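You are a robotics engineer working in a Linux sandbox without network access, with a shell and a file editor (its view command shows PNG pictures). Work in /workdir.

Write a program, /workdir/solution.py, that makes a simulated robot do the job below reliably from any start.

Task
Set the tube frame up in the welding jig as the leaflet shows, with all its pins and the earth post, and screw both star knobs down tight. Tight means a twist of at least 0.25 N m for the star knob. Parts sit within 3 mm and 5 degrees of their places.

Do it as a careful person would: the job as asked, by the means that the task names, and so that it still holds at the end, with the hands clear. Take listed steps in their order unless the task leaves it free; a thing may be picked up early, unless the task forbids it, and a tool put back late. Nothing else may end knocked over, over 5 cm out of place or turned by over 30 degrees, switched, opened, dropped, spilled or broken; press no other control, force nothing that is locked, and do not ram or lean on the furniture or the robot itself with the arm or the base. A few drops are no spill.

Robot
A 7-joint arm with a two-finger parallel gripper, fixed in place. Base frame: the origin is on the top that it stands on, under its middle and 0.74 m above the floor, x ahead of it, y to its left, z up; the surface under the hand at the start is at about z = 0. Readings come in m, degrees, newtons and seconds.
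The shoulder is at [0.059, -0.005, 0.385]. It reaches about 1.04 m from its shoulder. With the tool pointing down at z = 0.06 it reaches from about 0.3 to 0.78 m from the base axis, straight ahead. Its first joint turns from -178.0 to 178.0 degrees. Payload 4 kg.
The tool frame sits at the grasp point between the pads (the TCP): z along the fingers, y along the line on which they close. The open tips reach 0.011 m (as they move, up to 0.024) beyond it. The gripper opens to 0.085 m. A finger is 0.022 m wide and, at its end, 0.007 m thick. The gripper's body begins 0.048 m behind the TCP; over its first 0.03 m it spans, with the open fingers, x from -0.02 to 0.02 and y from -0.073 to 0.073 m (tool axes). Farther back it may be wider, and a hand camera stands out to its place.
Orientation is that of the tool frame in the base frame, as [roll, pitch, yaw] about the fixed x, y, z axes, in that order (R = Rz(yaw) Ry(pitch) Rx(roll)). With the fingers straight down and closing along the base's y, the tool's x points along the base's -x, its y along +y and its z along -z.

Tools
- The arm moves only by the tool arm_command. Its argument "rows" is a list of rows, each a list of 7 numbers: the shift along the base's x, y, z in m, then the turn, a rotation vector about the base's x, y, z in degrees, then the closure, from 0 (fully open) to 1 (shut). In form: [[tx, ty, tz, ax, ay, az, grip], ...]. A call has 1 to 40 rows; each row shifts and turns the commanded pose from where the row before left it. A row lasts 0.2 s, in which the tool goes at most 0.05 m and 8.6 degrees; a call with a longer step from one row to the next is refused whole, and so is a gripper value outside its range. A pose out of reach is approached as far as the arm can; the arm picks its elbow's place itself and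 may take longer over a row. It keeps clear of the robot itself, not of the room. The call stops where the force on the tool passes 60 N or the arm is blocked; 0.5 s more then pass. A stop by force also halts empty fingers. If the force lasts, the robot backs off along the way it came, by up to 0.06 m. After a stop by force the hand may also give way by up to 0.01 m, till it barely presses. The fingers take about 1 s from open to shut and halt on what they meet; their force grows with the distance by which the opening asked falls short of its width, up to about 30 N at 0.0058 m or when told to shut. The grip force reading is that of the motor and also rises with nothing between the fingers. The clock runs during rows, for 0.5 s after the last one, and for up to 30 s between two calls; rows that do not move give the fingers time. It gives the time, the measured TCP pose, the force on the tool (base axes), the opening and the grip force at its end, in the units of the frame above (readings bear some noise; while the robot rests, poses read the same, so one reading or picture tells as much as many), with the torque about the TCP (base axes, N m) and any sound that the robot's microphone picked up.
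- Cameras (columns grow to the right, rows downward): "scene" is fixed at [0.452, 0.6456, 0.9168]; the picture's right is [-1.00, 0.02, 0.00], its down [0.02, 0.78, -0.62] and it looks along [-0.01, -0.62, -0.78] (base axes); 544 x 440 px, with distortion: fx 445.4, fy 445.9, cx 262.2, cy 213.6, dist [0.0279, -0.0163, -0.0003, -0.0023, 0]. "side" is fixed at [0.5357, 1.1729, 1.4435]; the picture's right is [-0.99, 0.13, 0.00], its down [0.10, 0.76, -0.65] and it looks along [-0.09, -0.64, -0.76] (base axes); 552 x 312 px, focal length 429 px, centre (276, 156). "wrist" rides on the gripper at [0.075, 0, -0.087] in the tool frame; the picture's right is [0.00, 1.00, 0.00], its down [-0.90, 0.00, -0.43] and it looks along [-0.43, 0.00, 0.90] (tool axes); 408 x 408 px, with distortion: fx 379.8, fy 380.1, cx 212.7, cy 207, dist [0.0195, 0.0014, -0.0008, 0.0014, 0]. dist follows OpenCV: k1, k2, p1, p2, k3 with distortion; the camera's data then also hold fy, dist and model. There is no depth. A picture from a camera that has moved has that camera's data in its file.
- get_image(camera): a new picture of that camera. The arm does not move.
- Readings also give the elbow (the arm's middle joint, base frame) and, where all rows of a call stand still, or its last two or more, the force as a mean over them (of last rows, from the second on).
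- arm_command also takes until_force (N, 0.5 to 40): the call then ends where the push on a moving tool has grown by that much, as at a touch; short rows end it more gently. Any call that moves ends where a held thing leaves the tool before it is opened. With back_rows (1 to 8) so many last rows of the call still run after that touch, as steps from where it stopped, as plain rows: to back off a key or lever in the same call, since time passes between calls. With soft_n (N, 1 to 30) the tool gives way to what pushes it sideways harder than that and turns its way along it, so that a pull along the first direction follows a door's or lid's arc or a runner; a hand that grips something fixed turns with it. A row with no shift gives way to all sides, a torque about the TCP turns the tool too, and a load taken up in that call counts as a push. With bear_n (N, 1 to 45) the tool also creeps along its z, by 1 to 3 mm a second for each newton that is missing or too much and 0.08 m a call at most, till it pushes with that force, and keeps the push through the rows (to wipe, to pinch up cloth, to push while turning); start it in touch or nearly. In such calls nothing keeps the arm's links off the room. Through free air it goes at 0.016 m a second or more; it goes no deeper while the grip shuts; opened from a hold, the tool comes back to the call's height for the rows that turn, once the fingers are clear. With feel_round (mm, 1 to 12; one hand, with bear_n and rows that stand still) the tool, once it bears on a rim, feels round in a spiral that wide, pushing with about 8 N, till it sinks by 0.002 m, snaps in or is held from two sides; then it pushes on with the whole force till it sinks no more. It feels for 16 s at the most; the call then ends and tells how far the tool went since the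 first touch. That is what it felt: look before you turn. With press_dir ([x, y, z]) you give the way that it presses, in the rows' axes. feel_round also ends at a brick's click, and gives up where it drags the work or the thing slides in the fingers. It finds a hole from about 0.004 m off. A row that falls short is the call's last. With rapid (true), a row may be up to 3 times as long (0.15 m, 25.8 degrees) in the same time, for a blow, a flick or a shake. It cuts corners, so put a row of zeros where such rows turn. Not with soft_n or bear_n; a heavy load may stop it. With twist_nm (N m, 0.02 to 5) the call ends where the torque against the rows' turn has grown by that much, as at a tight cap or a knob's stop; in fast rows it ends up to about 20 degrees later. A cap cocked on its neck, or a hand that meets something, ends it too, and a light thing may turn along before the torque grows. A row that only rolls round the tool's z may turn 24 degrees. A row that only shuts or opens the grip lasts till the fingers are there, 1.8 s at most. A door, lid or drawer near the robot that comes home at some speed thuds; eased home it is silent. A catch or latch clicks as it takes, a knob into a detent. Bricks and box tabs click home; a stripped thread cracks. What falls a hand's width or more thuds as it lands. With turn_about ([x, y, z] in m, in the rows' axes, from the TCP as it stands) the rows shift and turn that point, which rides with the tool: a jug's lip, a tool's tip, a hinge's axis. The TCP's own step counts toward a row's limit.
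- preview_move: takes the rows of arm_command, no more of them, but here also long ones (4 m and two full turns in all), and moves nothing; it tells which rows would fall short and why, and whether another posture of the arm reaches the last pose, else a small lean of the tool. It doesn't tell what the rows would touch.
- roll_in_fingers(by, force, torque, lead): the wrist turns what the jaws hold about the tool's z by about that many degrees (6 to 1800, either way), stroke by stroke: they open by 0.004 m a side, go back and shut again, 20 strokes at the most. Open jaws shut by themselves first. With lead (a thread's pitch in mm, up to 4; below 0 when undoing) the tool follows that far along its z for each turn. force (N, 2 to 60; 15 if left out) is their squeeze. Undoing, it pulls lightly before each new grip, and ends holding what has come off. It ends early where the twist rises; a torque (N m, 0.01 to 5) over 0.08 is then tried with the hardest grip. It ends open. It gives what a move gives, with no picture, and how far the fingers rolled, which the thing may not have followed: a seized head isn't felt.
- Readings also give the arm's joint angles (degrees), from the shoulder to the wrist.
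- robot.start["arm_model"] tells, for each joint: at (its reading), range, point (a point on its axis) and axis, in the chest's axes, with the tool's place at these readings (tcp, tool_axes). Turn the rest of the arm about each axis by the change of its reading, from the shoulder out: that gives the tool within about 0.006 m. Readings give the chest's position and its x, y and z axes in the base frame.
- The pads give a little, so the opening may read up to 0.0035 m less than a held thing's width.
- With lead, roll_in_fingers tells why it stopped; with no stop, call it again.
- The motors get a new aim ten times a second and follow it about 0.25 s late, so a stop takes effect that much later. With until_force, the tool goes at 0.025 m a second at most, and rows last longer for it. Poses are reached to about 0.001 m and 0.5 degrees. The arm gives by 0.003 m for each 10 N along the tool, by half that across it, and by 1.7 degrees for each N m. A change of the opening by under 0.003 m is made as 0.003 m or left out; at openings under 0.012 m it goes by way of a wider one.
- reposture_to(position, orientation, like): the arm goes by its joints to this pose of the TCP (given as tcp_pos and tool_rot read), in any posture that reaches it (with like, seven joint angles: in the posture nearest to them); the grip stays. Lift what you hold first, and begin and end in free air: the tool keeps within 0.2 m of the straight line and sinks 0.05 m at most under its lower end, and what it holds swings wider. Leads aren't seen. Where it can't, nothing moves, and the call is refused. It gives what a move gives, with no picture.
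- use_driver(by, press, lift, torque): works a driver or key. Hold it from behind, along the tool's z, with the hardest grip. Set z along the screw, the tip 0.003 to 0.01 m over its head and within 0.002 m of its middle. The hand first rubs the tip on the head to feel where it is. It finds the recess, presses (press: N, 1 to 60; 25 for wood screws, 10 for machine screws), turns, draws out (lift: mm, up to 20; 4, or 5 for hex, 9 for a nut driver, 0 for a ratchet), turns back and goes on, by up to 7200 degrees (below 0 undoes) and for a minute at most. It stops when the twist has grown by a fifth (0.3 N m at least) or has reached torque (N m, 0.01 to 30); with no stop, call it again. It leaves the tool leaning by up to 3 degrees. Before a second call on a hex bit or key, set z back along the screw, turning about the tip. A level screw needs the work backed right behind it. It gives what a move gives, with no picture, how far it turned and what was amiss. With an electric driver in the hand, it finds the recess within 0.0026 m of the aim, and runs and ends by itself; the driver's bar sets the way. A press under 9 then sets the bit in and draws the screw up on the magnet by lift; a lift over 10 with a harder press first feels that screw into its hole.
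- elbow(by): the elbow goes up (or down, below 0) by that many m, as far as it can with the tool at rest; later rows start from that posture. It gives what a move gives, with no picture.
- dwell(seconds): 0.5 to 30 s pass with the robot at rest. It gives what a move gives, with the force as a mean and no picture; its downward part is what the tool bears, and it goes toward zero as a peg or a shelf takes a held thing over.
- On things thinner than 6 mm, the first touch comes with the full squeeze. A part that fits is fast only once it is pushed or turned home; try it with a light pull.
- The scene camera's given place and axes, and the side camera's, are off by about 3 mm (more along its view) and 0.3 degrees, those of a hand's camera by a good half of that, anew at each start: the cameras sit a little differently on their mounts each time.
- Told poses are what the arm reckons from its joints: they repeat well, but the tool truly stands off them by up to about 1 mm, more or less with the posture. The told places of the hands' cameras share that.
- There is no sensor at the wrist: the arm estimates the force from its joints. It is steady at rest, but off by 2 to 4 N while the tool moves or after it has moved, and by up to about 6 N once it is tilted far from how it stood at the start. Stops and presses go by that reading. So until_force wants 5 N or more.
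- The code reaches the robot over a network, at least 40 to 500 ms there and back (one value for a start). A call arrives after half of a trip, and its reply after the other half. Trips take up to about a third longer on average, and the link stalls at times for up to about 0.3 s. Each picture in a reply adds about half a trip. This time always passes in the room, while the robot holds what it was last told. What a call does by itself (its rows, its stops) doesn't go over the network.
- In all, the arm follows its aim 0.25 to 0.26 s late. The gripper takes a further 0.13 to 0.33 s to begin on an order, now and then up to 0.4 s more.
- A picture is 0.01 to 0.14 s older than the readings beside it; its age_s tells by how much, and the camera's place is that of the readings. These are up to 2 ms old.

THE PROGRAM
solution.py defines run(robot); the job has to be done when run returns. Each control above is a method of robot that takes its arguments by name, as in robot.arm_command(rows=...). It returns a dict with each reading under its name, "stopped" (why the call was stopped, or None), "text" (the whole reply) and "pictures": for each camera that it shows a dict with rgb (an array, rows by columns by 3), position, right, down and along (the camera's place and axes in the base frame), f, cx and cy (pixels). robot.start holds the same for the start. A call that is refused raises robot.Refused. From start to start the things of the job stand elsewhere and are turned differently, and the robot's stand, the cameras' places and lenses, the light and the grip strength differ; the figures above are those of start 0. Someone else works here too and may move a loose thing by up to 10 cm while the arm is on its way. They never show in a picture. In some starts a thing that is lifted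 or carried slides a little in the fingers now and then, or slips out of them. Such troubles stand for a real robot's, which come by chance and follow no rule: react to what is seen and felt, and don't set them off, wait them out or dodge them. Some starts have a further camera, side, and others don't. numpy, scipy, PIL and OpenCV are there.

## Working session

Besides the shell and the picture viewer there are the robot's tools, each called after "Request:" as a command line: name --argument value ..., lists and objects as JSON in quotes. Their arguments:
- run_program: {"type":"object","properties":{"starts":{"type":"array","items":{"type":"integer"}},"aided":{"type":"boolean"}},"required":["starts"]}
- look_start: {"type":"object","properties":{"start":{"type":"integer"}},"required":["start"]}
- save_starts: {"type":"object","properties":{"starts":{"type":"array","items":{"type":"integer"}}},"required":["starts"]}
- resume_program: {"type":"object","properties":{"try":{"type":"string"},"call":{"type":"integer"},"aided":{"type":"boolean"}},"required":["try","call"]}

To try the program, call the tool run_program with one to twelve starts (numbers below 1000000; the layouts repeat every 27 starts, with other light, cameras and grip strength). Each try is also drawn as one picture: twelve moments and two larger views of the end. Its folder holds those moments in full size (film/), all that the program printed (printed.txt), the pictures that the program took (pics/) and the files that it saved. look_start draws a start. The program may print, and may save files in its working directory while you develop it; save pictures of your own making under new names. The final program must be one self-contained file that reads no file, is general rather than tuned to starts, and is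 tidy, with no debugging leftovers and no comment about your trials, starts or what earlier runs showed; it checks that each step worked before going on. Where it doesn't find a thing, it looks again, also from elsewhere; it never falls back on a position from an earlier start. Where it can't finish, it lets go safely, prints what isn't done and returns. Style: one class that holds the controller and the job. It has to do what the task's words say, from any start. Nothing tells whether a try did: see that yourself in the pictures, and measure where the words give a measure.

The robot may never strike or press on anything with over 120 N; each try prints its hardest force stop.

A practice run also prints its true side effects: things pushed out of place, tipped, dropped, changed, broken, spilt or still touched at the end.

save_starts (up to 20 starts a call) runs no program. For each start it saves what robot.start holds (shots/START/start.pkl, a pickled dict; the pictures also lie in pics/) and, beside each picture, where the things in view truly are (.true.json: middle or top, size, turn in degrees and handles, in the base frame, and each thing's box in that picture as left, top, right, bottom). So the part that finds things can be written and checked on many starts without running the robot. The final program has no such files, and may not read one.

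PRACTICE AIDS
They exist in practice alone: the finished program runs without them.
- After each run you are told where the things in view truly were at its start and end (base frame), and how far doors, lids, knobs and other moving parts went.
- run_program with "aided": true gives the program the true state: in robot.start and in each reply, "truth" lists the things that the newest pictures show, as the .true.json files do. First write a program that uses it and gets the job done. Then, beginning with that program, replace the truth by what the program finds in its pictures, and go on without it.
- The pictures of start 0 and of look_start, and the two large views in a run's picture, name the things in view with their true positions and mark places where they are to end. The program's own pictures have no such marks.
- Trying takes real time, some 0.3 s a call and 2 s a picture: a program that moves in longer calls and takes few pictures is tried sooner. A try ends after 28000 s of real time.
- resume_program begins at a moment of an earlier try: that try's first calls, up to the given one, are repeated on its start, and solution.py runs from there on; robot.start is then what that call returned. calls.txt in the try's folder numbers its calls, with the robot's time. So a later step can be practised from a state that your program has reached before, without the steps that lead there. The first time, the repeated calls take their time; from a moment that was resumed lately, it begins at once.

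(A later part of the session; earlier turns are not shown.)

View /workdir/v/a.png

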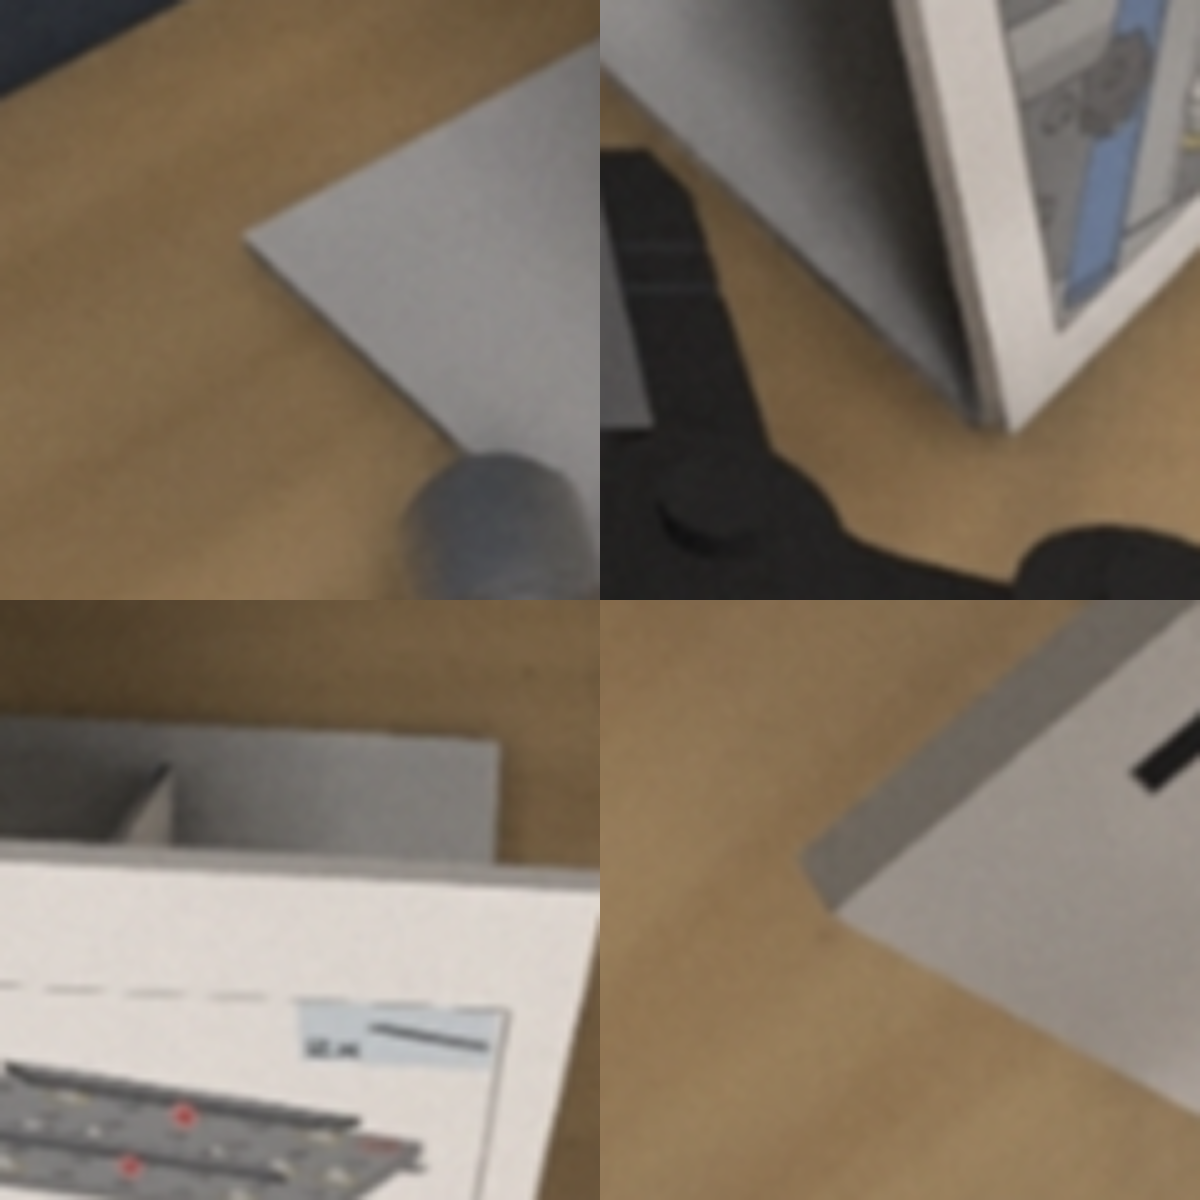

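```bash
cd /workdir; cat src/f_find.py
```

```text
    # ------------------------------------------------------------------ finding things

    @staticmethod
    def tints(view):
        """For each pixel: log ratios of blue to red and of green to red, and the red itself."""
        red, green, blue = np.moveaxis(cv2.GaussianBlur(view.rgb, (0, 0), 0.6) + 8, -1, 0)
        return np.stack([np.log(blue / red), np.log(green / red), red], -1)

    def table_pixels(self, view, solids):
        """Which pixels of a view show the table's plane, with no finger or solid before it."""
        height, width = view.open.shape
        pixels = np.stack(np.meshgrid(np.arange(0.5, width, 2), np.arange(0.5, height, 2)), -1)
        points = self.cast(view, pixels, self.level + 0.001)
        bare = self.on_table(points) & ~self.hidden(points, view.camera[:3, 3], solids)
        bare = cv2.resize(bare.reshape(pixels.shape[:2]).astype(np.uint8), (width, height))
        return (cv2.erode(bare, np.ones((3, 3))) & view.open).astype(np.float32)

    def learn_wood(self, views):
        solids = self.obstacles()
        tints = np.vstack([self.tints(view)[self.table_pixels(view, solids) > 0] for view in views])
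        self.wood = np.median(tints[tints[:, 0] < np.percentile(tints[:, 0], 80)], 0)

    def classify(self, view):
        """For each pixel, from 0 to 1: how far it is neutral, blue, copper, and anything but wood."""
        if view.classes is None:
            cool, green, red = np.moveaxis(self.tints(view) - self.wood * (1, 1, 0), -1, 0)
            wood = (np.abs(cool) < 0.15) & (view.open > 0)
            shade = red / (np.median(red[wood]) if wood.mean() > 0.03 else self.wood[2])

            blue, copper = ramp(cool, 0.85, 1.15), ramp(-green, 0.13, 0.25)
            neutral = np.maximum(ramp(cool, 0.13, 0.33), ramp(shade, 0.4, 0.3)) * (1 - blue)
            view.classes = np.float32([neutral, blue, copper, np.max([neutral, blue, copper], 0)])
        return view.classes

    def section(self, views, masks, points, colour):
        """The views' evidence for a colour at points in space, from -1 (against) to 1."""
        total, weights = 0, 0
        for view, mask in zip(views, masks):
            pixels, rays = self.project(view, points), view.camera[:3, 3] - points
            weight = self.sample(mask, pixels) * unit(rays)[..., 2] ** 8 * (0.4 / norm(rays)) ** 2
            total = total + weight * (2 * self.sample(self.classify(view)[colour], pixels) - 1)
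            weights = weights + weight
        return ((total - 0.003) / (weights + 0.01)).astype(np.float32)

    @staticmethod
    def resting(kind, attitude):
        """A thing's pose in a level frame on the surface under its middle."""
        angle, top = ATTITUDES[kind][attitude][:2]
        if kind in BLOCKS:
            return pose((0, 0, top * MM / 2), roll=angle) @ pose((0, 0, -BLOCKS[kind][2] / 2))
        radii, heights = PROFILES[kind].T
        turned = pose(pitch=angle) @ pose((0, 0, -heights[-1] / 2))
        lowest = carry(turned, np.outer(heights, UP))[:, 2] - np.minimum(radii, STAR_STAND) * abs(turned[2, 0])
        return shifted(turned, -UP * lowest.min())

    @staticmethod
    def template(kind, attitude, yaw, step):
        """A kernel that is positive on what shows of a thing from above and negative round it."""
        half = np.array(ATTITUDES[kind][attitude][2:]) * MM
        cells = math.ceil((norm(half) + 6 * step) / step)
        points = np.stack(np.meshgrid(*[np.arange(-cells, cells + 1) * step] * 2), -1)
        x, y = np.moveaxis(points @ pose(yaw=yaw)[:2, :2], -1, 0)
        beside, beyond = np.abs(y) - half[1], np.abs(x) - half[0]
        if kind == "rack":
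            beside = beyond = norm(np.stack([x, y], -1)[:, :, None] - RACK_HOLES).min(-1) - HOLE_RADIUS + step
        elif kind in MITRED and attitude == "upright":
            beyond = (beyond + half[1] - y) / math.sqrt(2)
        elif half[0] == half[1]:
            beside = beyond = np.hypot(x, y) - half[0]
        outside = np.maximum(beside, beyond)
        band = (outside > 1.5 * step) & (outside < 5 * step)
        inside, ends = outside < 0, band & (beside < 0)
        rim = band / band.sum()
        if ends.any():
            rim = (rim + ends / ends.sum()) / 2
        return ((inside / inside.sum() - rim) / 2).astype(np.float32)

    def sightings(self, kind, views, masks, count):
        """Likely poses of a kind of thing on the table, with scores, the best first."""
        step, centre, found = 0.002, self.jig.pose, []
        span = np.abs(self.table[[3, 4]] @ centre[:, 3]) + 0.06
        for attitude, (_, top, length, width) in ATTITUDES[kind].items():
            if kind in PROFILES:
                turns = range(0, 1 if length == width else 180, 15)
            else:
                turns = range(0, 360 if kind in MITRED and attitude == "upright" else 180, 3)
            points = self.grid(centre, -span, span, step, self.level + top * MM)
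            evidence = self.section(views, masks, points, COLOURS.get(kind, NEUTRAL))
            best, best_turn = np.full(evidence.shape, -9, np.float32), np.zeros(evidence.shape)
            for turn in turns:
                score = cv2.filter2D(evidence, -1, self.template(kind, attitude, turn, step),
                                     borderType=cv2.BORDER_CONSTANT)
                best_turn[score > best] = turn
                best = np.maximum(best, score)
            peaks = (best == cv2.dilate(best, np.ones((11, 11)))) & (best > 0.3)
            for index in np.argsort(-best[peaks])[:count]:
                base = pose(points[peaks][index] - UP * top * MM, bearing(centre[:, 0]) + best_turn[peaks][index])
                found.append(self.settle(kind, attitude, base, views))
                found[-1].score += best[peaks][index]
        return sorted(found, key=lambda sighting: -sighting.score)

    def settle(self, kind, attitude, base, views, along=0.006):
        """Fits a thing that rests on a frame to the views that show it, searching so far along it."""
        solids = self.furniture()
        views = [view for view in views if self.in_sight(view, carry(base, self.skin(kind)), solids).any()]
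        toppled, best = attitude in TOPPLED and kind in PROFILES, None
        for turn, spin in itertools.product((0, 180)[:1 + toppled], np.arange(4 if kind == "knob" else 1) * 90 / LOBES):
            rest = self.resting(kind, attitude) @ pose(yaw=spin)
            expected = base @ pose(yaw=turn) @ rest
            frame = self.best_shift(kind, expected, views, (along, 0.006), 0.0012, solids)
            frame = self.fit(kind, frame, views, leeway(5, 5, 0, 0, 0, 8, invert(rest)), solids, expected=expected)
            edges = self.likeness(kind, frame, views, solids)[0]
            if best is None or edges > best.score:
                best = new_thing(kind, frame @ pose(yaw=-spin * toppled), attitude, 0.0015, edges)
        return best

    def rival(self, thing, views):
        """The best fit of a part that rests otherwise at much the same place, or None."""
        ways = []
        if thing.kind in MITRED:
            ways = [("upright", 180), ("upright", 0), ("lying", 0), ("inverted", 0)]
        elif thing.kind in PROFILES:
            ways = [(attitude, turn) for attitude in ATTITUDES[thing.kind]
                    for turn in range(0, 180 if attitude in TOPPLED else 1, 20)]
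        fits = [self.settle(thing.kind, attitude, self.base_of(thing) @ pose(yaw=turn), views)
                for attitude, turn in ways if (attitude, turn) != (thing.attitude, 0)]
        fits = [fit for fit in fits if not any(self.overlap(fit, other) for other in self.things if other is not thing)]
        return max(fits, key=lambda other: other.score, default=None)

    def find_leaflet(self, views):
        """The leaflet's easel, by the white margin of its board, or None."""
        def margin(inset):
            foot, top = EASEL[[5, 4]] + np.outer((inset, -inset), unit(EASEL[4] - EASEL[5]))
            corners = np.c_[np.array([-1, 1, 1, -1]) * (EASEL_WIDTH / 2 - inset), [foot, foot, top, top]]
            return np.vstack([np.linspace(a, b, 8, False) for a, b in zip(corners, np.roll(corners, -1, 0))])

        wood = self.wood[2] * math.exp(self.wood[0])
        papers = [np.float32((view.rgb[..., 2] / wood - 1.2).clip(0, 0.5) * 2 * view.open) for view in views]
        cells = self.grid(self.jig.pose, (-0.9, -0.7), (0.9, 0.7), 0.03, self.level).reshape(-1, 3)
        frames = np.array([pose(cell, bearing(cell - self.shoulder) - 90 + turn)
                           for cell in cells[self.on_table(cells)] for turn in range(-45, 46, 15)])
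        for width, spread in ((0.03, 30), (0.014, 12), (0.004, 8)):
            def merit(trials):
                return (self.agreement(trials, margin(width), views, papers)
                        - self.agreement(trials, margin(-width), views, papers))

            frames = self.climb(merit, frames, (spread, spread, 0, 0, 0, spread / 4))
        frame = self.fit("leaflet", frames[0], views, leeway(5, 5, 0, 0, 0, 2), self.stand())
        edges = self.likeness("leaflet", frame, views, self.stand())[0]
        return new_thing("leaflet", frame, doubt=0.002, score=edges) if edges > 0.3 else None

    def overlap(self, thing, other):
        """Whether two things would take up the same room."""
        if norm(thing.pose[:3, 3] - other.pose[:3, 3]) > 0.4:
            return False
        for a, b in ((thing, other), (other, thing)):
            skin = self.skin(a.kind)
            core = carry(a.pose, np.vstack([skin, (skin + skin.mean(0)) / 2]))
            if self.gaps_to(b, core).min() < -0.003:
                return True
        return False

    def seat_in_rack(self, thing, views):
        """Refits a pin or post that was seen over one of the rack's holes as standing in it."""
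        for rack in [other for other in self.things if other.kind == "rack"]:
            holes = carry(rack.pose, np.c_[RACK_HOLES, np.full(len(RACK_HOLES), BLOCKS["rack"][2] - SHANK)])
            apart = norm((holes - thing.pose[:3, 3])[:, :2])
            if thing.kind in SHANKED and thing.attitude != "lying" and apart.min() < 0.008:
                blob = thing.score - self.likeness(thing.kind, thing.pose, views, self.furniture())[0]
                seated = self.settle(thing.kind, "upright", pose(holes[np.argmin(apart)]), views)
                seated.score, seated.racked = seated.score + blob, True
                return seated
        return thing

    def middle(self, thing):
        return carry(thing.pose, self.skin(thing.kind).mean(0))

    def alike(self, thing, others, within):
        """How many of some other things are of a thing's kind and rest as it does, near its place."""
        return sum((other.kind, other.attitude) == (thing.kind, thing.attitude)
                   and norm(self.middle(other) - self.middle(thing)) < within for other in others)

    def distrust(self, thing):
        """What a sighting's score loses for each time that such a part could not be picked up there."""
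        return 0.1 * self.alike(thing, self.letdowns, 0.01)

    def take_stock(self, views, wanted):
        """Finds up to so many things of each kind on the table, apart from those already known."""
        masks = [self.table_pixels(view, self.furniture()) for view in views]
        found = [self.seat_in_rack(sighting, views) for kind, count in wanted.items()
                 for sighting in self.sightings(kind, views, masks, count + 3)]
        for thing in found:
            thing.score -= self.distrust(thing)
        taken = []
        for thing in sorted(found, key=lambda sighting: -sighting.score):
            others = [other for other in self.things + taken if not (thing.racked and other.kind == "rack")]
            room_for_more = sum(other.kind == thing.kind for other in taken) < wanted[thing.kind]
            sure = thing.score > (1.15 if thing.kind in BLOCKS else 0.75 if thing.kind == "post" else 0.95)
            borne = self.on_table(self.middle(thing))
            if sure and borne and room_for_more and not any(self.overlap(thing, other) for other in others):
                taken.append(thing)
        return taken

    def novelty(self, view, colour):
        """For each pixel, from -1 to 1: how far it shows a colour that nothing known accounts for.

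        On the bare table the colour tells that; elsewhere it takes a change since an earlier view,
        and on the jig since one of its reference views.
        """
        shown, sure = self.classify(view)[colour], self.table_pixels(view, self.obstacles((), False))
        if view.before is not None:
            pixels = np.stack(np.meshgrid(*[np.arange(size) for size in sure.shape[::-1]]), -1)
            pixels = self.project(view.before, self.cast(view, pixels, self.jig.pose[2, 3])).reshape(pixels.shape)
            now, then = [np.log(cv2.GaussianBlur(rgb, (0, 0), 0.8) + 12)
                         for rgb in (view.rgb, self.sample(view.before.rgb, pixels))]
            now -= np.median(now - then, axis=(0, 1))
            near = np.ones((3, 3))
            change = np.maximum(now - cv2.dilate(then, near), (cv2.erode(then, near) - now) / 2.5).max(-1)
            shown = np.minimum(shown, np.maximum(sure, ramp(change, 0.05, 0.2)))
            moved = [solid for things, others in itertools.permutations((self.things, view.before.things))
                     for thing in things if thing.kind in PARTS and not self.alike(thing, others, 0.004)
                     for solid in self.solids(thing.kind, thing.pose)]
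            if not any(view.before is other for other in self.references + self.bare_jig):
                moved += self.solids("jig", self.jig.pose)
            old = self.table_pixels(view, moved)
            sure = np.maximum(sure, old * cv2.erode(self.sample(view.before.open, pixels), near))
        return np.float32((2 * shown - 1) * sure)

    @staticmethod
    def top_view(kind, attitude):
        """Points on what shows of a resting part from above, and points round that."""
        top, length, width = np.array(ATTITUDES[kind][attitude][1:]) * MM
        if length == width:
            rim = np.array([heading(angle) for angle in range(0, 360, 30)])
        else:
            rim = np.array([(x, y, 0) for x in np.linspace(-1, 1, 9) for y in (-1, 0, 1) if y or abs(x) == 1])
        inside, outside = rim * (length - 0.004, width - 0.003, 0), rim * (length + 0.008, width + 0.008, 0)
        return np.vstack([inside, inside * (0.9, 0.1, 0)]) + UP * top, outside + UP * top

    def stray_merit(self, kind, attitude, views, images):
        """A measure for a part's resting frames: on the news in the images, level, and borne by something."""
        inside, outside = self.top_view(kind, attitude)
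        skin = carry(self.resting(kind, attitude), self.skin(kind))
        skin, solids = skin[::1 + len(skin) // 50], self.obstacles((), False)

        def merit(bases):
            looks = self.agreement(bases, inside, views, images) - self.agreement(bases, outside, views, images) / 2
            room = self.distance(placed(bases, skin), np.zeros(len(skin)), solids)
            on_jig = placed(invert(self.jig.pose) @ bases, skin)
            in_hole = (norm((on_jig[..., :2] + 0.025) % 0.05 - 0.025) < 0.01) & (on_jig[..., 2] > -SHANK - 0.002)
            room = np.where(in_hole & (room < 0) & (on_jig[..., 2] < 0), 0.005, room).min(1)
            amiss = np.maximum(30 * (-0.001 - room), 15 * (room - 0.002)).clip(0)
            return looks / len(views) - amiss - 0.3 * norm(bases[:, 2, :2])

        return merit

    def fit_stray(self, kind, attitude, spots, merit, views):
        """The best fit of a part that rests anyhow, with its top on one of some spots."""
        rest, (length, width) = self.resting(kind, attitude), ATTITUDES[kind][attitude][2:]
        turns = Rotation.from_euler("xyz", self.dice.normal(size=(len(spots), 3)) * (4, 7, 999), degrees=True)
        places = spots - turns.apply(self.dice.choice(self.top_view(kind, attitude)[0], len(spots)))
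        spread = 4 + length / 6, 4, 5, 4, 6, 4 + 400 / length
        seed = self.climb(merit, twisted(np.c_[places, turns.as_rotvec()]), spread)[0]
        turns = (0,) if length == width else (0, 180) if kind in BLOCKS else range(0, 180, 15)
        rolls = [pose(UP * width * MM, roll=roll) @ pose(-UP * width * MM)
                 for roll in ((0, 35, -35) if kind in TUBES else (0,))]
        fits = [self.settle(kind, attitude, seed @ pose(yaw=turn) @ roll, views, 0.006 + length * MM / 12)
                for turn in turns for roll in rolls]
        fits, solids = sorted(fits, key=lambda thing: -thing.score)[:3], self.furniture()
        for thing in fits:
            spin = invert(rest) @ invert(self.base_of(thing)) @ thing.pose

            def both(bases):
                return 0.3 * merit(bases) + self.likeness(kind, bases @ rest @ spin, views, solids, like=thing.pose)

            for size in (1, 0.4):
                spread = np.array([3, 2, 3, 7, 100 / length + 1, 100 / length]) * size
                base = self.climb(both, self.base_of(thing)[None], spread)[0]
                thing.pose = self.fit(kind, base @ rest, views, leeway(2, 2, 1, 2, 2, 4, invert(rest)), solids)
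            thing.score = 0.3 * merit(self.base_of(thing)[None])[0] + self.likeness(kind, thing.pose, views)[0]
            thing.score -= self.distrust(thing)
            thing.astray = True
        return max(fits, key=lambda thing: thing.score)

    def find_stray(self, kind, views, close=()):
        """The likeliest part of a kind that has come to lie anywhere in some views, or None.

        Close views add their edges to the fit.
        """
        images, found = [self.novelty(view, COLOURS.get(kind, NEUTRAL)) for view in views], []
        news = [np.argwhere(cv2.erode(image, np.ones((5, 5))) > 0)[:, ::-1] for image in images]
        spots = [self.cast(view, self.dice.choice(pixels, 100), self.level + height)
                 for view, pixels in zip(views, news) if len(pixels) for height in np.arange(0.012, 0.14, 0.004)]
        spots = np.reshape(spots, (-1, 3))
        if len(spots):
            votes = sum(self.sample(image, self.project(view, spots)[None])[0] for view, image in zip(views, images))
            spots = spots[(votes > 0.5) & self.on_table(spots)]
        while len(spots) > 20 and len(found) < 3:
            fits = [self.fit_stray(kind, attitude, self.dice.choice(spots, 2500),
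                                   self.stray_merit(kind, attitude, views, images), [*views, *close])
                    for attitude in ATTITUDES[kind]]
            found.append(max(fits, key=lambda thing: thing.score))
            spots = spots[self.gaps_to(found[-1], spots) > 0.012]
        return max(found, key=lambda thing: thing.score, default=None)

    def close_in(self, kind, views):
        """A part that has come to lie anywhere in some views, fitted to two close looks as well; or None.

        One that cannot be looked at closely counts for less.
        """
        rough, close = self.find_stray(kind, views), []
        if rough is None or rough.score < 0.4:
            return None
        middle, distance = carry(self.base_of(rough), UP * 0.012), 0.21 + ATTITUDES[kind]["upright"][2] * MM
        self.things.append(rough)
        for _ in range(2):
            close += self.look_round([self.vantages(middle, distance, (22, 12, 32), [rough], close)])
        self.forget(rough)
        rough.score -= 0.3
        return self.unrolled(close and self.find_stray(kind, views, close) or rough)

    def unrolled(self, thing):
        """Takes a lying round part, or a long one that stands on its edge, as level crosswise: so it is gripped."""
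        base, rest = self.base_of(thing), self.resting(thing.kind, thing.attitude)
        roll, axis = bearing(base[2, [2, 1]]), pose(carry(rest, self.skin(thing.kind)).mean(0))
        if abs(roll) > 20 if thing.kind in BLOCKS else thing.attitude in TOPPLED:
            thing.pose = base @ axis @ pose(roll=-roll) @ invert(axis) @ rest
        return thing

    def forget(self, thing):
        self.things = [other for other in self.things if other is not thing]

    def let_down(self, thing):
        """Gives up a part that could not be picked up where it was thought to be, so that it is sought anew."""
        if any(other is thing for other in self.things):
            self.letdowns.append(thing)
            self.forget(thing)

    def revisit(self, stations):
        """New views from where some earlier ones were taken."""
        views = []
        for station in stations:
            for view in self.look_round([[station.tool]]):
                view.before = station
                views.append(view)
        return views

    def search(self, place, jig_views):
        """Looks for the missing parts: on the jig, from the survey's stations round a place, then from new ones.

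        Before the new ones, the jig is compared with how it looked when it was bare.
        """
        stations = sorted(self.stations, key=lambda view: norm(self.cast(view, view.centre, self.level)[0] - place))
        earlier, guesses = [[station] for station in stations] + [self.bare_jig], []
        for views in filter(None, itertools.chain([jig_views], map(self.revisit, earlier))):
            for sighting in self.take_stock(views, self.missing(PARTS)):
                if sighting.kind in self.missing(PARTS):
                    self.look_again(sighting.pose[:3, 3])
            for kind in self.missing(PARTS):
                while kind in self.missing(PARTS) and (guess := self.close_in(kind, views)):
                    if guess.score < 0.65:
                        guesses.append(guess)
                        break
                    self.things.append(guess)
            if not self.missing(PARTS):
                return
        self.review(self.look_round(self.survey_poses((), self.dice.uniform(0.36, 0.47))))
        self.vain_searches += bool(self.missing(PARTS))
        for guess in sorted(guesses, key=lambda thing: -thing.score):
            if guess.kind in self.missing(PARTS):
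                self.things.append(guess)

    def look_round(self, poses):
        views = []
        for tools in poses:
            try:
                views.append(self.look_from(tools))
            except Setback:
                continue
        return views

    def find_jig(self):
        """Looks for the jig in front of the robot, then to either side."""
        views = []
        for side in (0, 35, -35, 70, -70):
            target = self.shoulder * (1, 1, 0) + heading(side) * 0.3
            views += self.look_round([[self.camera_at(target, 0.48, side, 12)]])
            found = self.spot_jig(views) if views else None
            if found is not None:
                self.jig = new_thing("jig", found)
                return views
        raise Setback("the jig was not found")

    def survey(self):
        """Finds the jig, the table, the leaflet, the rack and the parts."""
        views = self.find_jig()
        scene = self.make_view(self.robot.start["pictures"]["scene"], False)
        self.table = self.find_table([scene] + views)
        behind = new_thing("unseen", shifted(self.jig.pose, -UP * JIG_SIZE[2]))
        self.things = [self.jig, behind]
        views += self.look_round(self.survey_poses(views))
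        self.things = [self.jig]
        self.calibrate(views)
        self.learn_wood(views)
        self.things.append(self.find_leaflet(views) or behind)
        middle = self.jig.pose[:3, 3]
        out = bearing(middle - self.shoulder)
        slanted = self.look_round([[self.camera_at(middle + heading(out) * 0.04, 0.26, out + side + more, 27)
                                    for more in (0, -side / 4)] for side in (110, 0, -110)])
        views += slanted
        self.calibrate(views)
        self.things += self.take_stock(views, {"rack": 1})
        self.things += self.take_stock(views, PARTS)
        plate = self.grid(self.jig.pose, -JIG_SIZE / 2, JIG_SIZE / 2, 0.024, middle[2])
        for _ in range(2):
            tools = self.vantages(middle, 0.43, (22, 28, 14), unlike=self.references)[:16]
            unseen = [round(1 - self.in_sight(self.foresee(tool), plate).mean(), 2) for tool in tools]
            self.references.append(self.look_from([tools[index] for index in np.argsort(unseen, kind="stable")]))
        self.stations, self.bare_jig = views, list(self.references)
        for view in self.stations + self.references:
            view.things = list(self.things)

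    def relocate(self, thing, view):
        """Refits a part to a close view. Tells whether it lies as it was thought to.

        A part that was just found anew at a place in doubt gets the benefit of that doubt.
        """
        before, base, skin = thing.pose, self.base_of(thing), self.skin(thing.kind)
        thing.looks += 1
        if thing.looks > 4:
            raise Setback("it looks different each time")
        seen = self.settle(thing.kind, thing.attitude, base, [view])
        rival = self.rival(thing, [view])
        if rival and rival.score > max(seen.score + 0.03, 0.3):
            thing.pose, thing.attitude = rival.pose, rival.attitude
            return False
        if seen.score < (0.42 if thing.kind in BLOCKS else 0.26):
            if not thing.astray and not self.alike(thing, self.letdowns, 0.004):
                raise Setback("it is no longer where it was")
            return True
        if thing.kind in PROFILES and thing.attitude not in TOPPLED:
            spin = bearing((invert(before) @ seen.pose)[:, 0])
            seen.pose = seen.pose @ pose(yaw=wrap(spin * LOBES) / LOBES * (thing.kind == "knob") - spin)
        thing.pose, thing.doubt = seen.pose, 0.0005
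        return norm(carry(thing.pose, skin) - carry(before, skin)).max() < 0.004

    def missing(self, counts):
        """How many things of each kind are not accounted for."""
        known = [thing.kind for thing in self.things + [self.held] if thing]
        return {kind: count - known.count(kind) for kind, count in counts.items() if count > known.count(kind)}

    def review(self, views):
        """Replaces what is known of the loose things in full view by what the views show."""
        solids = self.furniture()

        def shown(thing):
            top = carry(thing.pose, self.skin(thing.kind)) * (1, 1, 0) + UP * (self.level + 0.025)
            return any(self.in_sight(view, top, solids).all() for view in views)

        self.things = [thing for thing in self.things
                       if thing.seat or thing.astray or thing.kind not in (*PARTS, "rack") or not shown(thing)]
        for counts in ({"rack": 1}, PARTS):
            self.things += self.take_stock(views, self.missing(counts))

    def look_again(self, place):
        """Looks down on a place from two directions and updates what is known of the things there."""
        target, views = np.array([*place[:2], self.level + 0.02]), []
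        for distance in (0.44, 0.36, 0.3):
            if len(views) < 2:
                views += self.look_round([self.vantages(target, distance, without=self.things, unlike=views)])
        self.review(views)
        return views
```

```bash
cd /workdir; sed -n 60,160p src/d_view.py; sed -n 20,110p src/e_fit.py
```

```text
        x, y = np.meshgrid(np.arange(low[0], high[0], step), np.arange(low[1], high[1], step))
        points = carry(frame, np.stack([x, y, np.zeros_like(x)], -1))
        points[..., 2] = height
        return points

    def camera_at(self, target, distance, side, slant):
        """The tool pose whose camera looks at a target, slanted from above towards a bearing.

        The camera's bracket points towards that bearing too.
        """
        camera = pose(target, side, slant) @ pose((0, 0, distance), yaw=-90, roll=180)
        return camera @ invert(self.mount)

    @staticmethod
    def hidden(points, eye, solids):
        """Which points a solid hides from an eye."""
        shut = np.zeros(len(points), bool)
        for solid in solids:
            at_eye = (solid[:, :3] @ eye + solid[:, 3])[:, None]
            at_point = solid[:, :3] @ points.T + solid[:, 3:]
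            if ((at_eye > 0) & (at_point > 0)).any(0).all():
                continue
            change = at_eye - at_point
            crossing = at_eye / np.where(np.abs(change) < 1e-12, 1e-12, change)
            enters = np.where(change > -1e-12, crossing, 0).max(0).clip(0, None)
            leaves = np.where(change > -1e-12, 1, crossing).min(0).clip(None, 1)
            shut |= enters < leaves
        return shut

    def finger_boxes(self, gap):
        """The two fingers as boxes in the tool frame, each by its lowest and highest corner."""
        boxes = np.array([((-11, 0, -38), (11, 7.5, 0)), ((-8, 0, -38), (8, 14, -6)),
                          ((-15, 0, -52), (15, 32, -38)), ((-20, -12, -70), (20, 32, -52))])
        boxes = boxes * MM + (0, gap / 2, self.tip_reach(gap))
        return np.sort(np.vstack([boxes, boxes * (1, -1, 1)]), 1)

    def finger_solids(self, view):
        return [self.box(low, high, view.tool) for low, high in self.finger_boxes(view.gap)]

    def finger_mask(self, view):
        """1 where a picture shows the room, 0 where it shows the robot's fingers."""
        mask = np.ones(view.rgb.shape[:2], np.uint8)
        if view.tool is None:
            return mask
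        for box in self.finger_boxes(view.gap):
            pixels = self.project(view, carry(view.tool, list(itertools.product(*box.T))))
            cv2.fillConvexPoly(mask, cv2.convexHull(np.round(pixels).astype(np.int32)), 0)
        return cv2.erode(mask, np.ones((9, 9) if self.calibrated else (19, 19)))

    def in_sight(self, view, points, solids=(), masked=True):
        """Which points a view shows."""
        shape, points = points.shape[:-1], points.reshape(-1, 3)
        pixels = np.round(self.project(view, points)).astype(int)
        seen = ((pixels > 2) & (pixels < np.array(view.open.shape[::-1]) - 3)).all(1)
        if masked:
            seen[seen] = view.open[pixels[seen, 1], pixels[seen, 0]] > 0
        if seen.any():
            seen[seen] = ~self.hidden(points[seen], view.camera[:3, 3], solids)
        return seen.reshape(shape)

    def foresee(self, tool):
        """The view that the open hand would have at a tool pose, without its picture."""
        return Record(**{**vars(self.first_view), "tool": tool, "camera": tool @ self.mount})

    def vantages(self, target, distance, slants=(0, 12, -12, 25, -25), without=(), unlike=()):
        """Tool poses for a look at a target, the handiest first; not from directions used before."""
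        options = list(itertools.product(range(0, 360, 20), slants))
        tools = np.array([self.camera_at(target, distance, *option) for option in options])
        fine = self.in_reach(tools)
        if fine.any():
            fine[fine] = self.clearance(tools[fine], self.moving_balls(), self.airspace()) > 0.022
        solids = self.obstacles(without, False)
        round_it = target + 0.012 * np.array([heading(angle) for angle in range(0, 360, 60)])
        found = []
        for tool, (_, slant) in zip(tools[fine], np.array(options)[fine]):
            eye = (tool @ self.mount)[:3, 3]
            _, costs = self.easiest(tool, self.reading["joint angles"])
            if len(costs):
                cost = costs[0] + 0.12 * abs(slant - slants[0]) + 8 * self.hidden(round_it, eye, solids).mean()
                for other in unlike:
                    apart = math.degrees(norm(unit(eye - target) - unit(other.camera[:3, 3] - target)))
                    cost += 0.3 * max(0, 32 - apart)
                found.append((cost, tool))
        return [tool for _, tool in sorted(found, key=lambda entry: entry[0])]

    def look_from(self, tools):
        """A picture from the first of these tool poses that the arm gets to."""
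        for tool in tools[:4]:
            try:
                self.travel(tool)
            except Setback:
                continue
            return self.snap()
        raise Setback("found no place to look from")

    # ------------------------------------------------------------------ the jig and the table

    def spot_jig(self, views):
        """The jig's rough pose from the pattern of its yellow rings, or None."""
        step = 0.002
        points = self.grid(np.eye(4), (-0.4, -0.9), (0.9, 0.9), step, JIG_SIZE[2])

        def flanks(radius, low, high):
            if norm(eye[:2]) < 0.3 * abs(eye[2] - high) + radius:
                return []
            feet = [radius * heading(bearing(eye) + side * math.degrees(math.acos(radius / norm(eye[:2]))))
                    for side in (-1, 1)]
            return [stretch(foot + UP * low, foot + UP * high) for foot in feet]

        body = self.solids(kind, np.eye(4), min)
        if kind == "jig":
            edges = [circle(HOLE_RADIUS, 0, hole, 3 * MM) for hole in HOLES]
            edges += [circle(radius, 0, hole, 3 * MM) for radius in RING_RADII
                      for hole in np.vstack([OUTER_PINS, INNER_PINS, EARTH_HOLE])]
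        elif kind == "knob":
            angles = np.linspace(0, 2 * np.pi, 84, False)
            radii = STAR_RADIUS - STAR_DEPTH * (1 - np.cos(angles * LOBES)) / 2
            star = np.c_[np.cos(angles), np.sin(angles), 0 * angles] * radii[:, None]
            (hub, _), (_, low), _, (_, high) = PROFILES[kind]
            edges = [loop(star + UP * low), loop(star + UP * high), circle(hub, 0), circle(hub, low)]
            edges += [circle(BORE_RADIUS, z, spacing=MM) for z in (0, high)] + flanks(hub, 0, low)
            if norm(eye[:2]) > 0.3 * abs(eye[2] - high) + STAR_RADIUS:
                across = np.cross(unit(star - eye * (1, 1, 0)), eye)[:, 2]
                edges += [stretch(tip + UP * low, tip + UP * high) for tip in star[[across.argmin(), across.argmax()]]]
            body = [self.drum(hub, 0, low), self.drum(STAR_RADIUS - STAR_DEPTH / 2, low, high)]
        elif kind in PROFILES:
            edges = [circle(radius, z) for radius, z in PROFILES[kind]]
            for (radius, low), (other, high) in itertools.pairwise(PROFILES[kind]):
                edges += flanks(radius, low, high) if radius == other else []
        elif kind == "leaflet":
            edges = ring_of(np.c_[np.array([-1, 1, 1, -1]) * EASEL_WIDTH / 2, EASEL[[5, 5, 4, 4]]])
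            body = []
        else:
            height, feet, body = BLOCKS[kind][2], np.c_[self.outline(kind), np.zeros(4)], []
            normals = np.array([-UP, (0, 1, 0), UP, (0, -1, 0)])
            top = np.argmax(normals @ up)
            ends = np.array([(a, b, b + UP * height, a + UP * height) for a, b in (feet[[0, 3]], feet[[1, 2]])])
            ends = np.roll(ends, 3 - top, 1)
            edges = ring_of(ends[[0, 1, 1, 0], [0, 0, 3, 3]], 0.6 * MM)
            for side in edges[::2] if kind in TUBES else []:
                side[:, :3] -= normals[top] * TUBE_CORNER
            for face, sign in zip(ends, (-1, 1)) if kind != "rack" else ():
                if sign * unit(np.cross(face[1] - face[0], face[3] - face[0])) @ unit(eye - face[1]) > 0.1:
                    edges += ring_of(face)[:3]
                    if kind in TUBES:
                        edges += ring_of(face + (face.mean(0) - face) * 2 * TUBE_WALL / height)
            holes = {"bar": [(0, 0)], "rack": RACK_HOLES}.get(kind, []) if top % 2 == 0 else []
            radius = BORE_RADIUS if kind == "bar" else HOLE_RADIUS
            edges += [circle(radius, height * top / 2, hole, MM) for hole in holes]
        edges = np.vstack(edges)
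        edges = edges[~self.hidden(edges[:, :3], eye, [solid + (0, 0, 0, 0.5 * MM) for solid in body])]
        return edges[:, :3], edges[:, 3:]

    def shown_edges(self, view, kind, frame, solids=(), held=False):
        """A thing's edge points that a view shows, in its own frame, and their normals in the picture."""
        points, tangents = self.contours(kind, carry(invert(frame), view.camera[:3, 3]), frame[2, :3])
        if held:
            seen = self.in_sight(view, carry(frame, points), self.finger_solids(view), masked=False)
        else:
            seen = self.in_sight(view, carry(frame, points), solids)
        points, tangents = points[seen], tangents[seen]
        along = unit(self.project(view, carry(frame, points + 1e-4 * tangents))
                     - self.project(view, carry(frame, points)))
        return points, along[:, ::-1] * (1, -1)

    def edge_strength(self, view, pixels, normals):
        """How strongly the colour changes across edges, at pixels given as edges x trials x 2."""
        if view.slopes is None:
            smooth = cv2.GaussianBlur(view.rgb, (0, 0), 0.7)
            view.slopes = [cv2.Scharr(smooth, -1, *way, scale=1 / 32) for way in ((1, 0), (0, 1))]
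        by_x, by_y = [self.sample(slope, pixels) for slope in view.slopes]
        x, y = normals.T[:, :, None, None]
        return (norm(by_x * x + by_y * y) - 0.7 * norm(by_y * x - by_x * y)).clip(0, None)

    def likeness(self, kind, frames, views, solids=(), held=False, like=None):
        """For some poses much like one, the share of a thing's edges that the views bear out."""
        frames = np.asarray(frames).reshape(-1, 4, 4)
        total, count = np.zeros(len(frames)), 0
        for view in views:
            points, normals = self.shown_edges(view, kind, frames[0] if like is None else like, solids, held)
            if len(points):
                strength = self.edge_strength(view, self.project(view, placed(frames, points).swapaxes(0, 1)), normals)
                total += (strength / (strength + 8)).sum(0)
                count += len(points)
        return total / (count + 10)

    def edge_equations(self, view, kind, frame, reach, solids=(), held=False):
        """Normal equations for the twist that lays a thing's edges on those in a picture."""
        points, normals = self.shown_edges(view, kind, frame, solids, held)
        if len(points) < 8:
            return np.zeros((6, 6)), np.zeros(6)
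        pixels = self.project(view, carry(frame, points))
```

```bash
cd /workdir; grep -H "PLAN.*drag" runs/0*/log.txt | sed 's/runs.//; s/.log.txt//' | cut -c1-110 | head -50
```

```text
025_start0:PLAN 2.0s ('drag', 'long', array([-0.  , -0.03,  0.  ]))
025_start20:PLAN 1.6s ('drag', 'bar', array([-0.12, -0.03,  0.  ]))
025_start3:PLAN 3.7s ('drag', 'bar', array([-0.03, -0.02,  0.  ]))
025_start7:PLAN 2.6s ('drag', 'bar', array([0.03, 0.  , 0.  ]))
027_start30:PLAN 4.0s ('drag', 'bar', array([-0.03, -0.02,  0.  ]))
032_start32:PLAN 1.0s ('drag', 'pin', array([0.  , 0.03, 0.  ]))
032_start40:PLAN 2.9s ('drag', 'cross', array([-0.02,  0.04,  0.  ]))
035_start45:PLAN 5.4s ('drag', 'bar', array([-0.03,  0.  ,  0.  ]))
035_start47:PLAN 1.2s ('drag', 'bar', array([-0.12, -0.03,  0.  ]))
035_start51:PLAN 2.3s ('drag', 'bar', array([0.03, 0.04, 0.  ]))
035_start54:PLAN 2.5s ('drag', 'long', array([-0.  , -0.03,  0.  ]))
035_start54:PLAN 0.6s ('drag', 'knob', array([-0.02,  0.01,  0.  ]))
035_start54:PLAN 0.6s ('drag', 'knob', array([-0.02,  0.01,  0.  ]))
035_start54:PLAN 0.6s ('drag', 'knob', array([-0.02,  0.01,  0.  ]))
035_start54:PLAN 0.6s ('drag', 'knob', array([-0.02,  0.01,  0.  ]))
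035_start54:PLAN 0.7s ('drag', 'knob', array([-0.04,  0.02,  0.  ]))
036_start57:PLAN 3.0s ('drag', 'bar', array([-0.03, -0.02,  0.  ]))
036_start61:PLAN 2.1s ('drag', 'bar', array([0.03, 0.  , 0.  ]))
036_start63:PLAN 0.7s ('drag', 'pin', array([-0.07,  0.04,  0.  ]))
038_start69:PLAN 0.9s ('drag', 'knob', array([0.03, 0.01, 0.  ]))
038_start72:PLAN 7.6s ('drag', 'bar', array([-0.01, -0.01,  0.  ]))
038_start74:PLAN 1.0s ('drag', 'long', array([-0.04, -0.04,  0.  ]))
040_start74:PLAN 133.6s ('drag', 'long', array([-0.04,  0.07,  0.  ]))
041_start75:PLAN 1.9s ('drag', 'short', array([ 0.04, -0.07,  0.  ]))
```

```bash
cd /workdir; for r in 032_start32 036_start63; do echo $r; grep -A34 "PLAN.*drag', 'pin" runs/$r/log.txt | grep -v "^      e\|image\|repostu" | cut -c1-230; done; grep -A60 -m1 "PLAN.*drag', 'knob" runs/035_start54/log.txt | grep -v "^      e\|image\|repostu" | cut -c1-200
```

```text
032_start32
PLAN 1.0s ('drag', 'pin', array([0.  , 0.03, 0.  ]))
 #310 t722 arm_com {'d': [0.0, 0.0, 0.0, 0.0, 0.0, 0.0, 0.77]} -> [388.8 155.8 342.1] [179.7  -2.8  39.3] F [0.7 0.2 0.5] gap 20.0 Tz -0.06   
RELOC 0.4s True pin lying [295.52 567.34  12.  ] yaw -43.0 like 0.39
 #314 t732 arm_com {'d': [0.0, 0.0, 0.0, 0.0, 0.0, 0.0, 1.0]} -> [319.3 553.3 132.4] [-179.8    0.   -54.4] F [1.5 0.4 1.2] gap 0.0 Tz -0.02   
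 #315 t734 arm_com {'d': [-0.2, 0.0, -55.0, 0.0, 0.0, 3.0, 1.0]} -> [319.7 553.6  77.2] [179.9   0.  -51.7] F [ 0.8 -0.3 -0.1] gap 0.0 Tz -0.14   
 #316 t736 arm_com {'until_force': 8, 'd': [0.0, 0.0, -34.0, 0.0, 0.0, 0.0, 1.0]} -> [320.  554.7  47.3] [-179.9    0.1  -51.7] F [ 2.  -1.3  7.1] gap 0.0 Tz -0.15   
 #317 t741 arm_com {'bear_n': 12, 'press_dir': [-0.0, -0.0, -1.0], 'd': [0.0, 30.0, 0.0, 0.0, 0.0, 0.0, 1.0]} -> [319.5 583.6  34.2] [179.9   0.  -51.7] F [-0.9 -1.2  1.2] gap 0.0 Tz -0.04   
 #318 t742 arm_com {'d': [0.0, 0.0, 85.0, 0.0, 0.0, 0.0, 1.0]} -> [319.  583.8 119.7] [179.9   0.  -51.7] F [-0.3 -0.4  0.3] gap 0.0 Tz -0.09   
 #319 t744 arm_com {'d': [0.0, 0.0, 0.0, 0.0, 0.0, 0.0, 0.0]} -> [319.  583.8 120.2] [179.9   0.  -51.7] F [ 0.2 -0.4  0.2] gap 85.2 Tz -0.16   
STOCK ['bar upright jig[-271.  -23.  -34.] roll -0 pitch -0 s1.66 | true off [-0. -0. -0.] tilt 0', 'post upright jig[-478.   97.   -9.] roll 0 pitch -0 s1.34 | true off None tilt None', 'pin lying jig[-465.  -17.  -28.] roll -0 p
REVIEW 4.0s missing {}
=== ADVANCE seat 7 pin [-150.    0.] call 323
PLAN 4.0s ('pin', 'lying', array([285.64, 574.7 ,  12.  ]), 'spot', 'cost 9.7', 'tilt', 0, 0, 'open 57', 'hand', array([ -5.  , -19.5 ,  17.95]), 1)
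 #324 t765 arm_com {'d': [0.0, 0.0, 0.0, 0.0, 0.0, 0.0, 0.33]} -> [282.  619.7 254.2] [180.   -0.5 120.2] F [ 1.8 -1.   0.9] gap 57.2 Tz -0.14   
RELOC 0.5s True pin lying [285.05 573.48  12.  ] yaw 154.6 like 0.43
 #327 t771 arm_com {'d': [-0.3, -0.1, -25.0, 0.0, 0.0, 3.3, 0.33]} -> [305.  569.1  90.3] [179.9   0.1  64.6] F [ 0.9 -0.6  0.3] gap 57.2 Tz -0.12   
 #328 t774 arm_com {'until_force': 8, 'd': [0.0, 0.0, -60.0, 0.0, 0.0, 0.0, 0.33]} -> [304.8 569.7  30. ] [179.9   0.1  64.6] F [ 2.4 -0.3  1. ] gap 57.2 Tz -0.12   
036_start63
PLAN 0.7s ('drag', 'pin', array([-0.07,  0.04,  0.  ]))
 #253 t666 arm_com {'d': [0.0, 0.0, 0.0, 0.0, 0.0, 0.0, 0.77]} -> [367.2 228.  336.1] [179.4   1.7  38.8] F [0.9 1.1 0.5] gap 20.0 Tz -0.12   
RELOC 0.4s True pin lying [356.5  625.06  11.97] yaw -104.0 like 0.42
 #256 t674 arm_com {'d': [0.0, 0.0, 0.0, 0.0, 0.0, 0.0, 1.0]} -> [350.9 598.4 132.1] [179.9   0.1 -17.2] F [-0.7  0.7 -0.7] gap 0.0 Tz -0.13   
 #257 t675 arm_com {'d': [-0.4, -0.1, -55.0, 0.0, 0.0, 0.1, 1.0]} -> [350.7 598.1  77.3] [179.9   0.1 -17.2] F [-1.7 -0.7 -0.2] gap 0.0 Tz 0.06   
 #258 t678 arm_com {'until_force': 8, 'd': [0.0, 0.0, -34.0, 0.0, 0.0, 0.0, 1.0]} -> [351.4 598.7  47.5] [-180.     0.1  -17.3] F [-1.5 -3.2  5.4] gap 0.0 Tz -0.05   
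 #259 t683 arm_com {'bear_n': 12, 'press_dir': [-0.0, -0.0, -1.0], 'd': [-69.3, 40.0, 0.0, 0.0, 0.0, 0.0, 1.0]} -> [287.7 638.9  23.8] [-179.8   -0.2  -17.4] F [ 4.2 -5.  11.7] gap 0.0 Tz -0.10   
 #260 t686 arm_com {'d': [0.0, 0.0, 85.0, 0.0, 0.0, 0.0, 1.0]} -> [280.5 638.3 100.9] [179.9   0.1 -17.1] F [-0.6  0.4 -1.2] gap 0.0 Tz -0.12   
 #261 t688 arm_com {'d': [0.0, 0.0, 0.0, 0.0, 0.0, 0.0, 0.0]} -> [281.4 638.6 100.1] [179.9   0.1 -17.1] F [-0.9 -0.1 -0.6] gap 85.1 Tz -0.03   
STOCK ['post inverted jig[-503. -112.   -9.] roll 0 pitch -0 s1.32 | true off None tilt None', 'pin lying jig[-478.   61.  -28.] roll -0 pitch 0 s1.28 | true off [-0.  0. -0.] tilt 90']
REVIEW 1.7s missing {}
=== ADVANCE seat 7 pin [-150.    0.] call 265
PLAN 1.6s ('pin', 'lying', array([335.89, 646.87,  11.97]), 'spot', 'cost 5.9', 'tilt', -24, 66, 'open 42', 'hand', array([-25.19,  -0.  ,  29.57]), 1)
 #266 t700 arm_com {'d': [0.0, 0.0, 0.0, 0.0, 0.0, 0.0, 0.51]} -> [422.9 573.4 259.9] [-179.8   -0.5  -20.1] F [-0.9  0.3  0.3] gap 42.5 Tz -0.03   
RELOC 0.4s True pin lying [334.87 646.77  11.97] yaw 77.2 like 0.50
 #270 t708 arm_com {'d': [3.6, 9.2, -22.8, 0.0, 0.0, 2.0, 0.51]} -> [321.1 589.4  84. ] [ 179.9   23.8 -102.9] F [ 0.2 -1.3 -0.2] gap 42.5 Tz 0.02   
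 #271 t711 arm_com {'until_force': 8, 'd': [5.5, 23.8, -54.9, 0.0, 0.0, 0.0, 0.51]} -> [326.2 612.9  28.3] [ 179.9   23.7 -102.9] F [-0.2 -0.7  0.7] gap 42.5 Tz 0.00   
PLAN 0.6s ('drag', 'knob', array([-0.02,  0.01,  0.  ]))
 #505 t1356 arm_com {'d': [0.0, 0.0, 0.0, 0.0, 0.0, 0.0, 0.77]} -> [380.9 -71.2 174. ] [-179.7   -3.3   39.8] F [ 1.7 -0.4  1.5] gap 19.5 Tz 0.05   
RELOC 2.4s True knob lying [367.05 -68.19  56.61] yaw 134.6 like 0.10
 #508 t1365 arm_com {'d': [0.0, 0.0, 0.0, 0.0, 0.0, 0.0, 1.0]} -> [380.2 -81.2 183.1] [179.8  -0.1 134.5] F [-0.1 -0.8 -0.9] gap 0.0 Tz 0.04   
 #509 t1366 arm_com {'d': [0.0, 0.0, -55.0, 0.0, 0.0, 0.0, 1.0]} -> [380.4 -81.5 129. ] [179.9  -0.1 134.5] F [ 0.6 -1.2  0. ] gap 0.0 Tz -0.06   
 #510 t1369 arm_com {'until_force': 8, 'd': [0.0, 0.0, -34.0, 0.0, 0.0, 0.0, 1.0]} -> [380.1 -81.3  94.4] [179.9  -0.1 134.5] F [ 0.6 -1.   0.6] gap 0.0 Tz -0.08   
 #511 t1373 arm_com {'bear_n': 12, 'press_dir': [-0.0, -0.0, -1.0], 'd': [-19.3, 5.2, 0.0, 0.0, 0.0, 0.0, 1.0]} -> [360.9 -76.6  63.8] [179.9  -0.1 134.5] F [ 1.5 -0.4  1.5] gap 0.0 Tz 0.01   
 #512 t1375 arm_com {'d': [0.0, 0.0, 85.0, 0.0, 0.0, 0.0, 1.0]} -> [360.6 -76.4 148.5] [179.8  -0.1 134.5] F [ 0.8 -0.5 -1.5] gap 0.0 Tz -0.13   
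 #513 t1377 arm_com {'d': [0.0, 0.0, 0.0, 0.0, 0.0, 0.0, 0.0]} -> [360.6 -76.4 148.3] [179.8  -0.1 134.5] F [ 0.8 -0.4 -1.4] gap 85.1 Tz -0.12   
REVIEW 1.0s missing {'knob': 1}
=== RECOVER seat 16 knob [50.  0.] call 517
 #518 t1386 arm_com {'d': [0.0, 0.0, 0.0, 0.0, 0.0, 0.0, 0.0]} -> [390.8  -7.5 255.8] [-179.8   -0.2   80. ] F [-1.4 -2.   0.4] gap 85.1 Tz -0.01   
 #519 t1387 arm_com {'d': [0.0, 0.0, 0.0, 0.0, 0.0, 0.0, 0.0]} -> [390.8  -7.5 255.8] [-179.8   -0.2   80. ] F [-1.4 -1.9  0.4] gap 85.1 Tz -0.01   
REVIEW 1.1s missing {'knob': 1}
 #524 t1396 arm_com {'d': [0.0, 0.0, 0.0, 0.0, 0.0, 0.0, 0.0]} -> [426.3  58.9 255.7] [-179.9   -0.3   60. ] F [-0.7 -1.7 -0.8] gap 85.1 Tz -0.02   
STRAY 0.4s [526, 528]  None
STRAY 21.2s [530]  knob leaning jig[ 25. -32.  18.] roll 4 pitch -10 s0.53 | true off None tilt None
STRAY 45.3s [530] [532, 534] knob leaning jig[ 25. -32.  17.] roll -3 pitch -13 s0.49 | true off None tilt None
STRAY 18.5s [536]  knob leaning jig[-18. -22.  31.] roll -3 pitch -0 s0.60 | true off None tilt None
STRAY 43.9s [536] [538, 540] knob lying jig[-11.  50.  17.] roll 8 pitch 1 s0.56 | true off None tilt None
STRAY 18.8s [542]  knob leaning jig[ 21. -14.  25.] roll 2 pitch 0 s0.63 | true off None tilt None
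```

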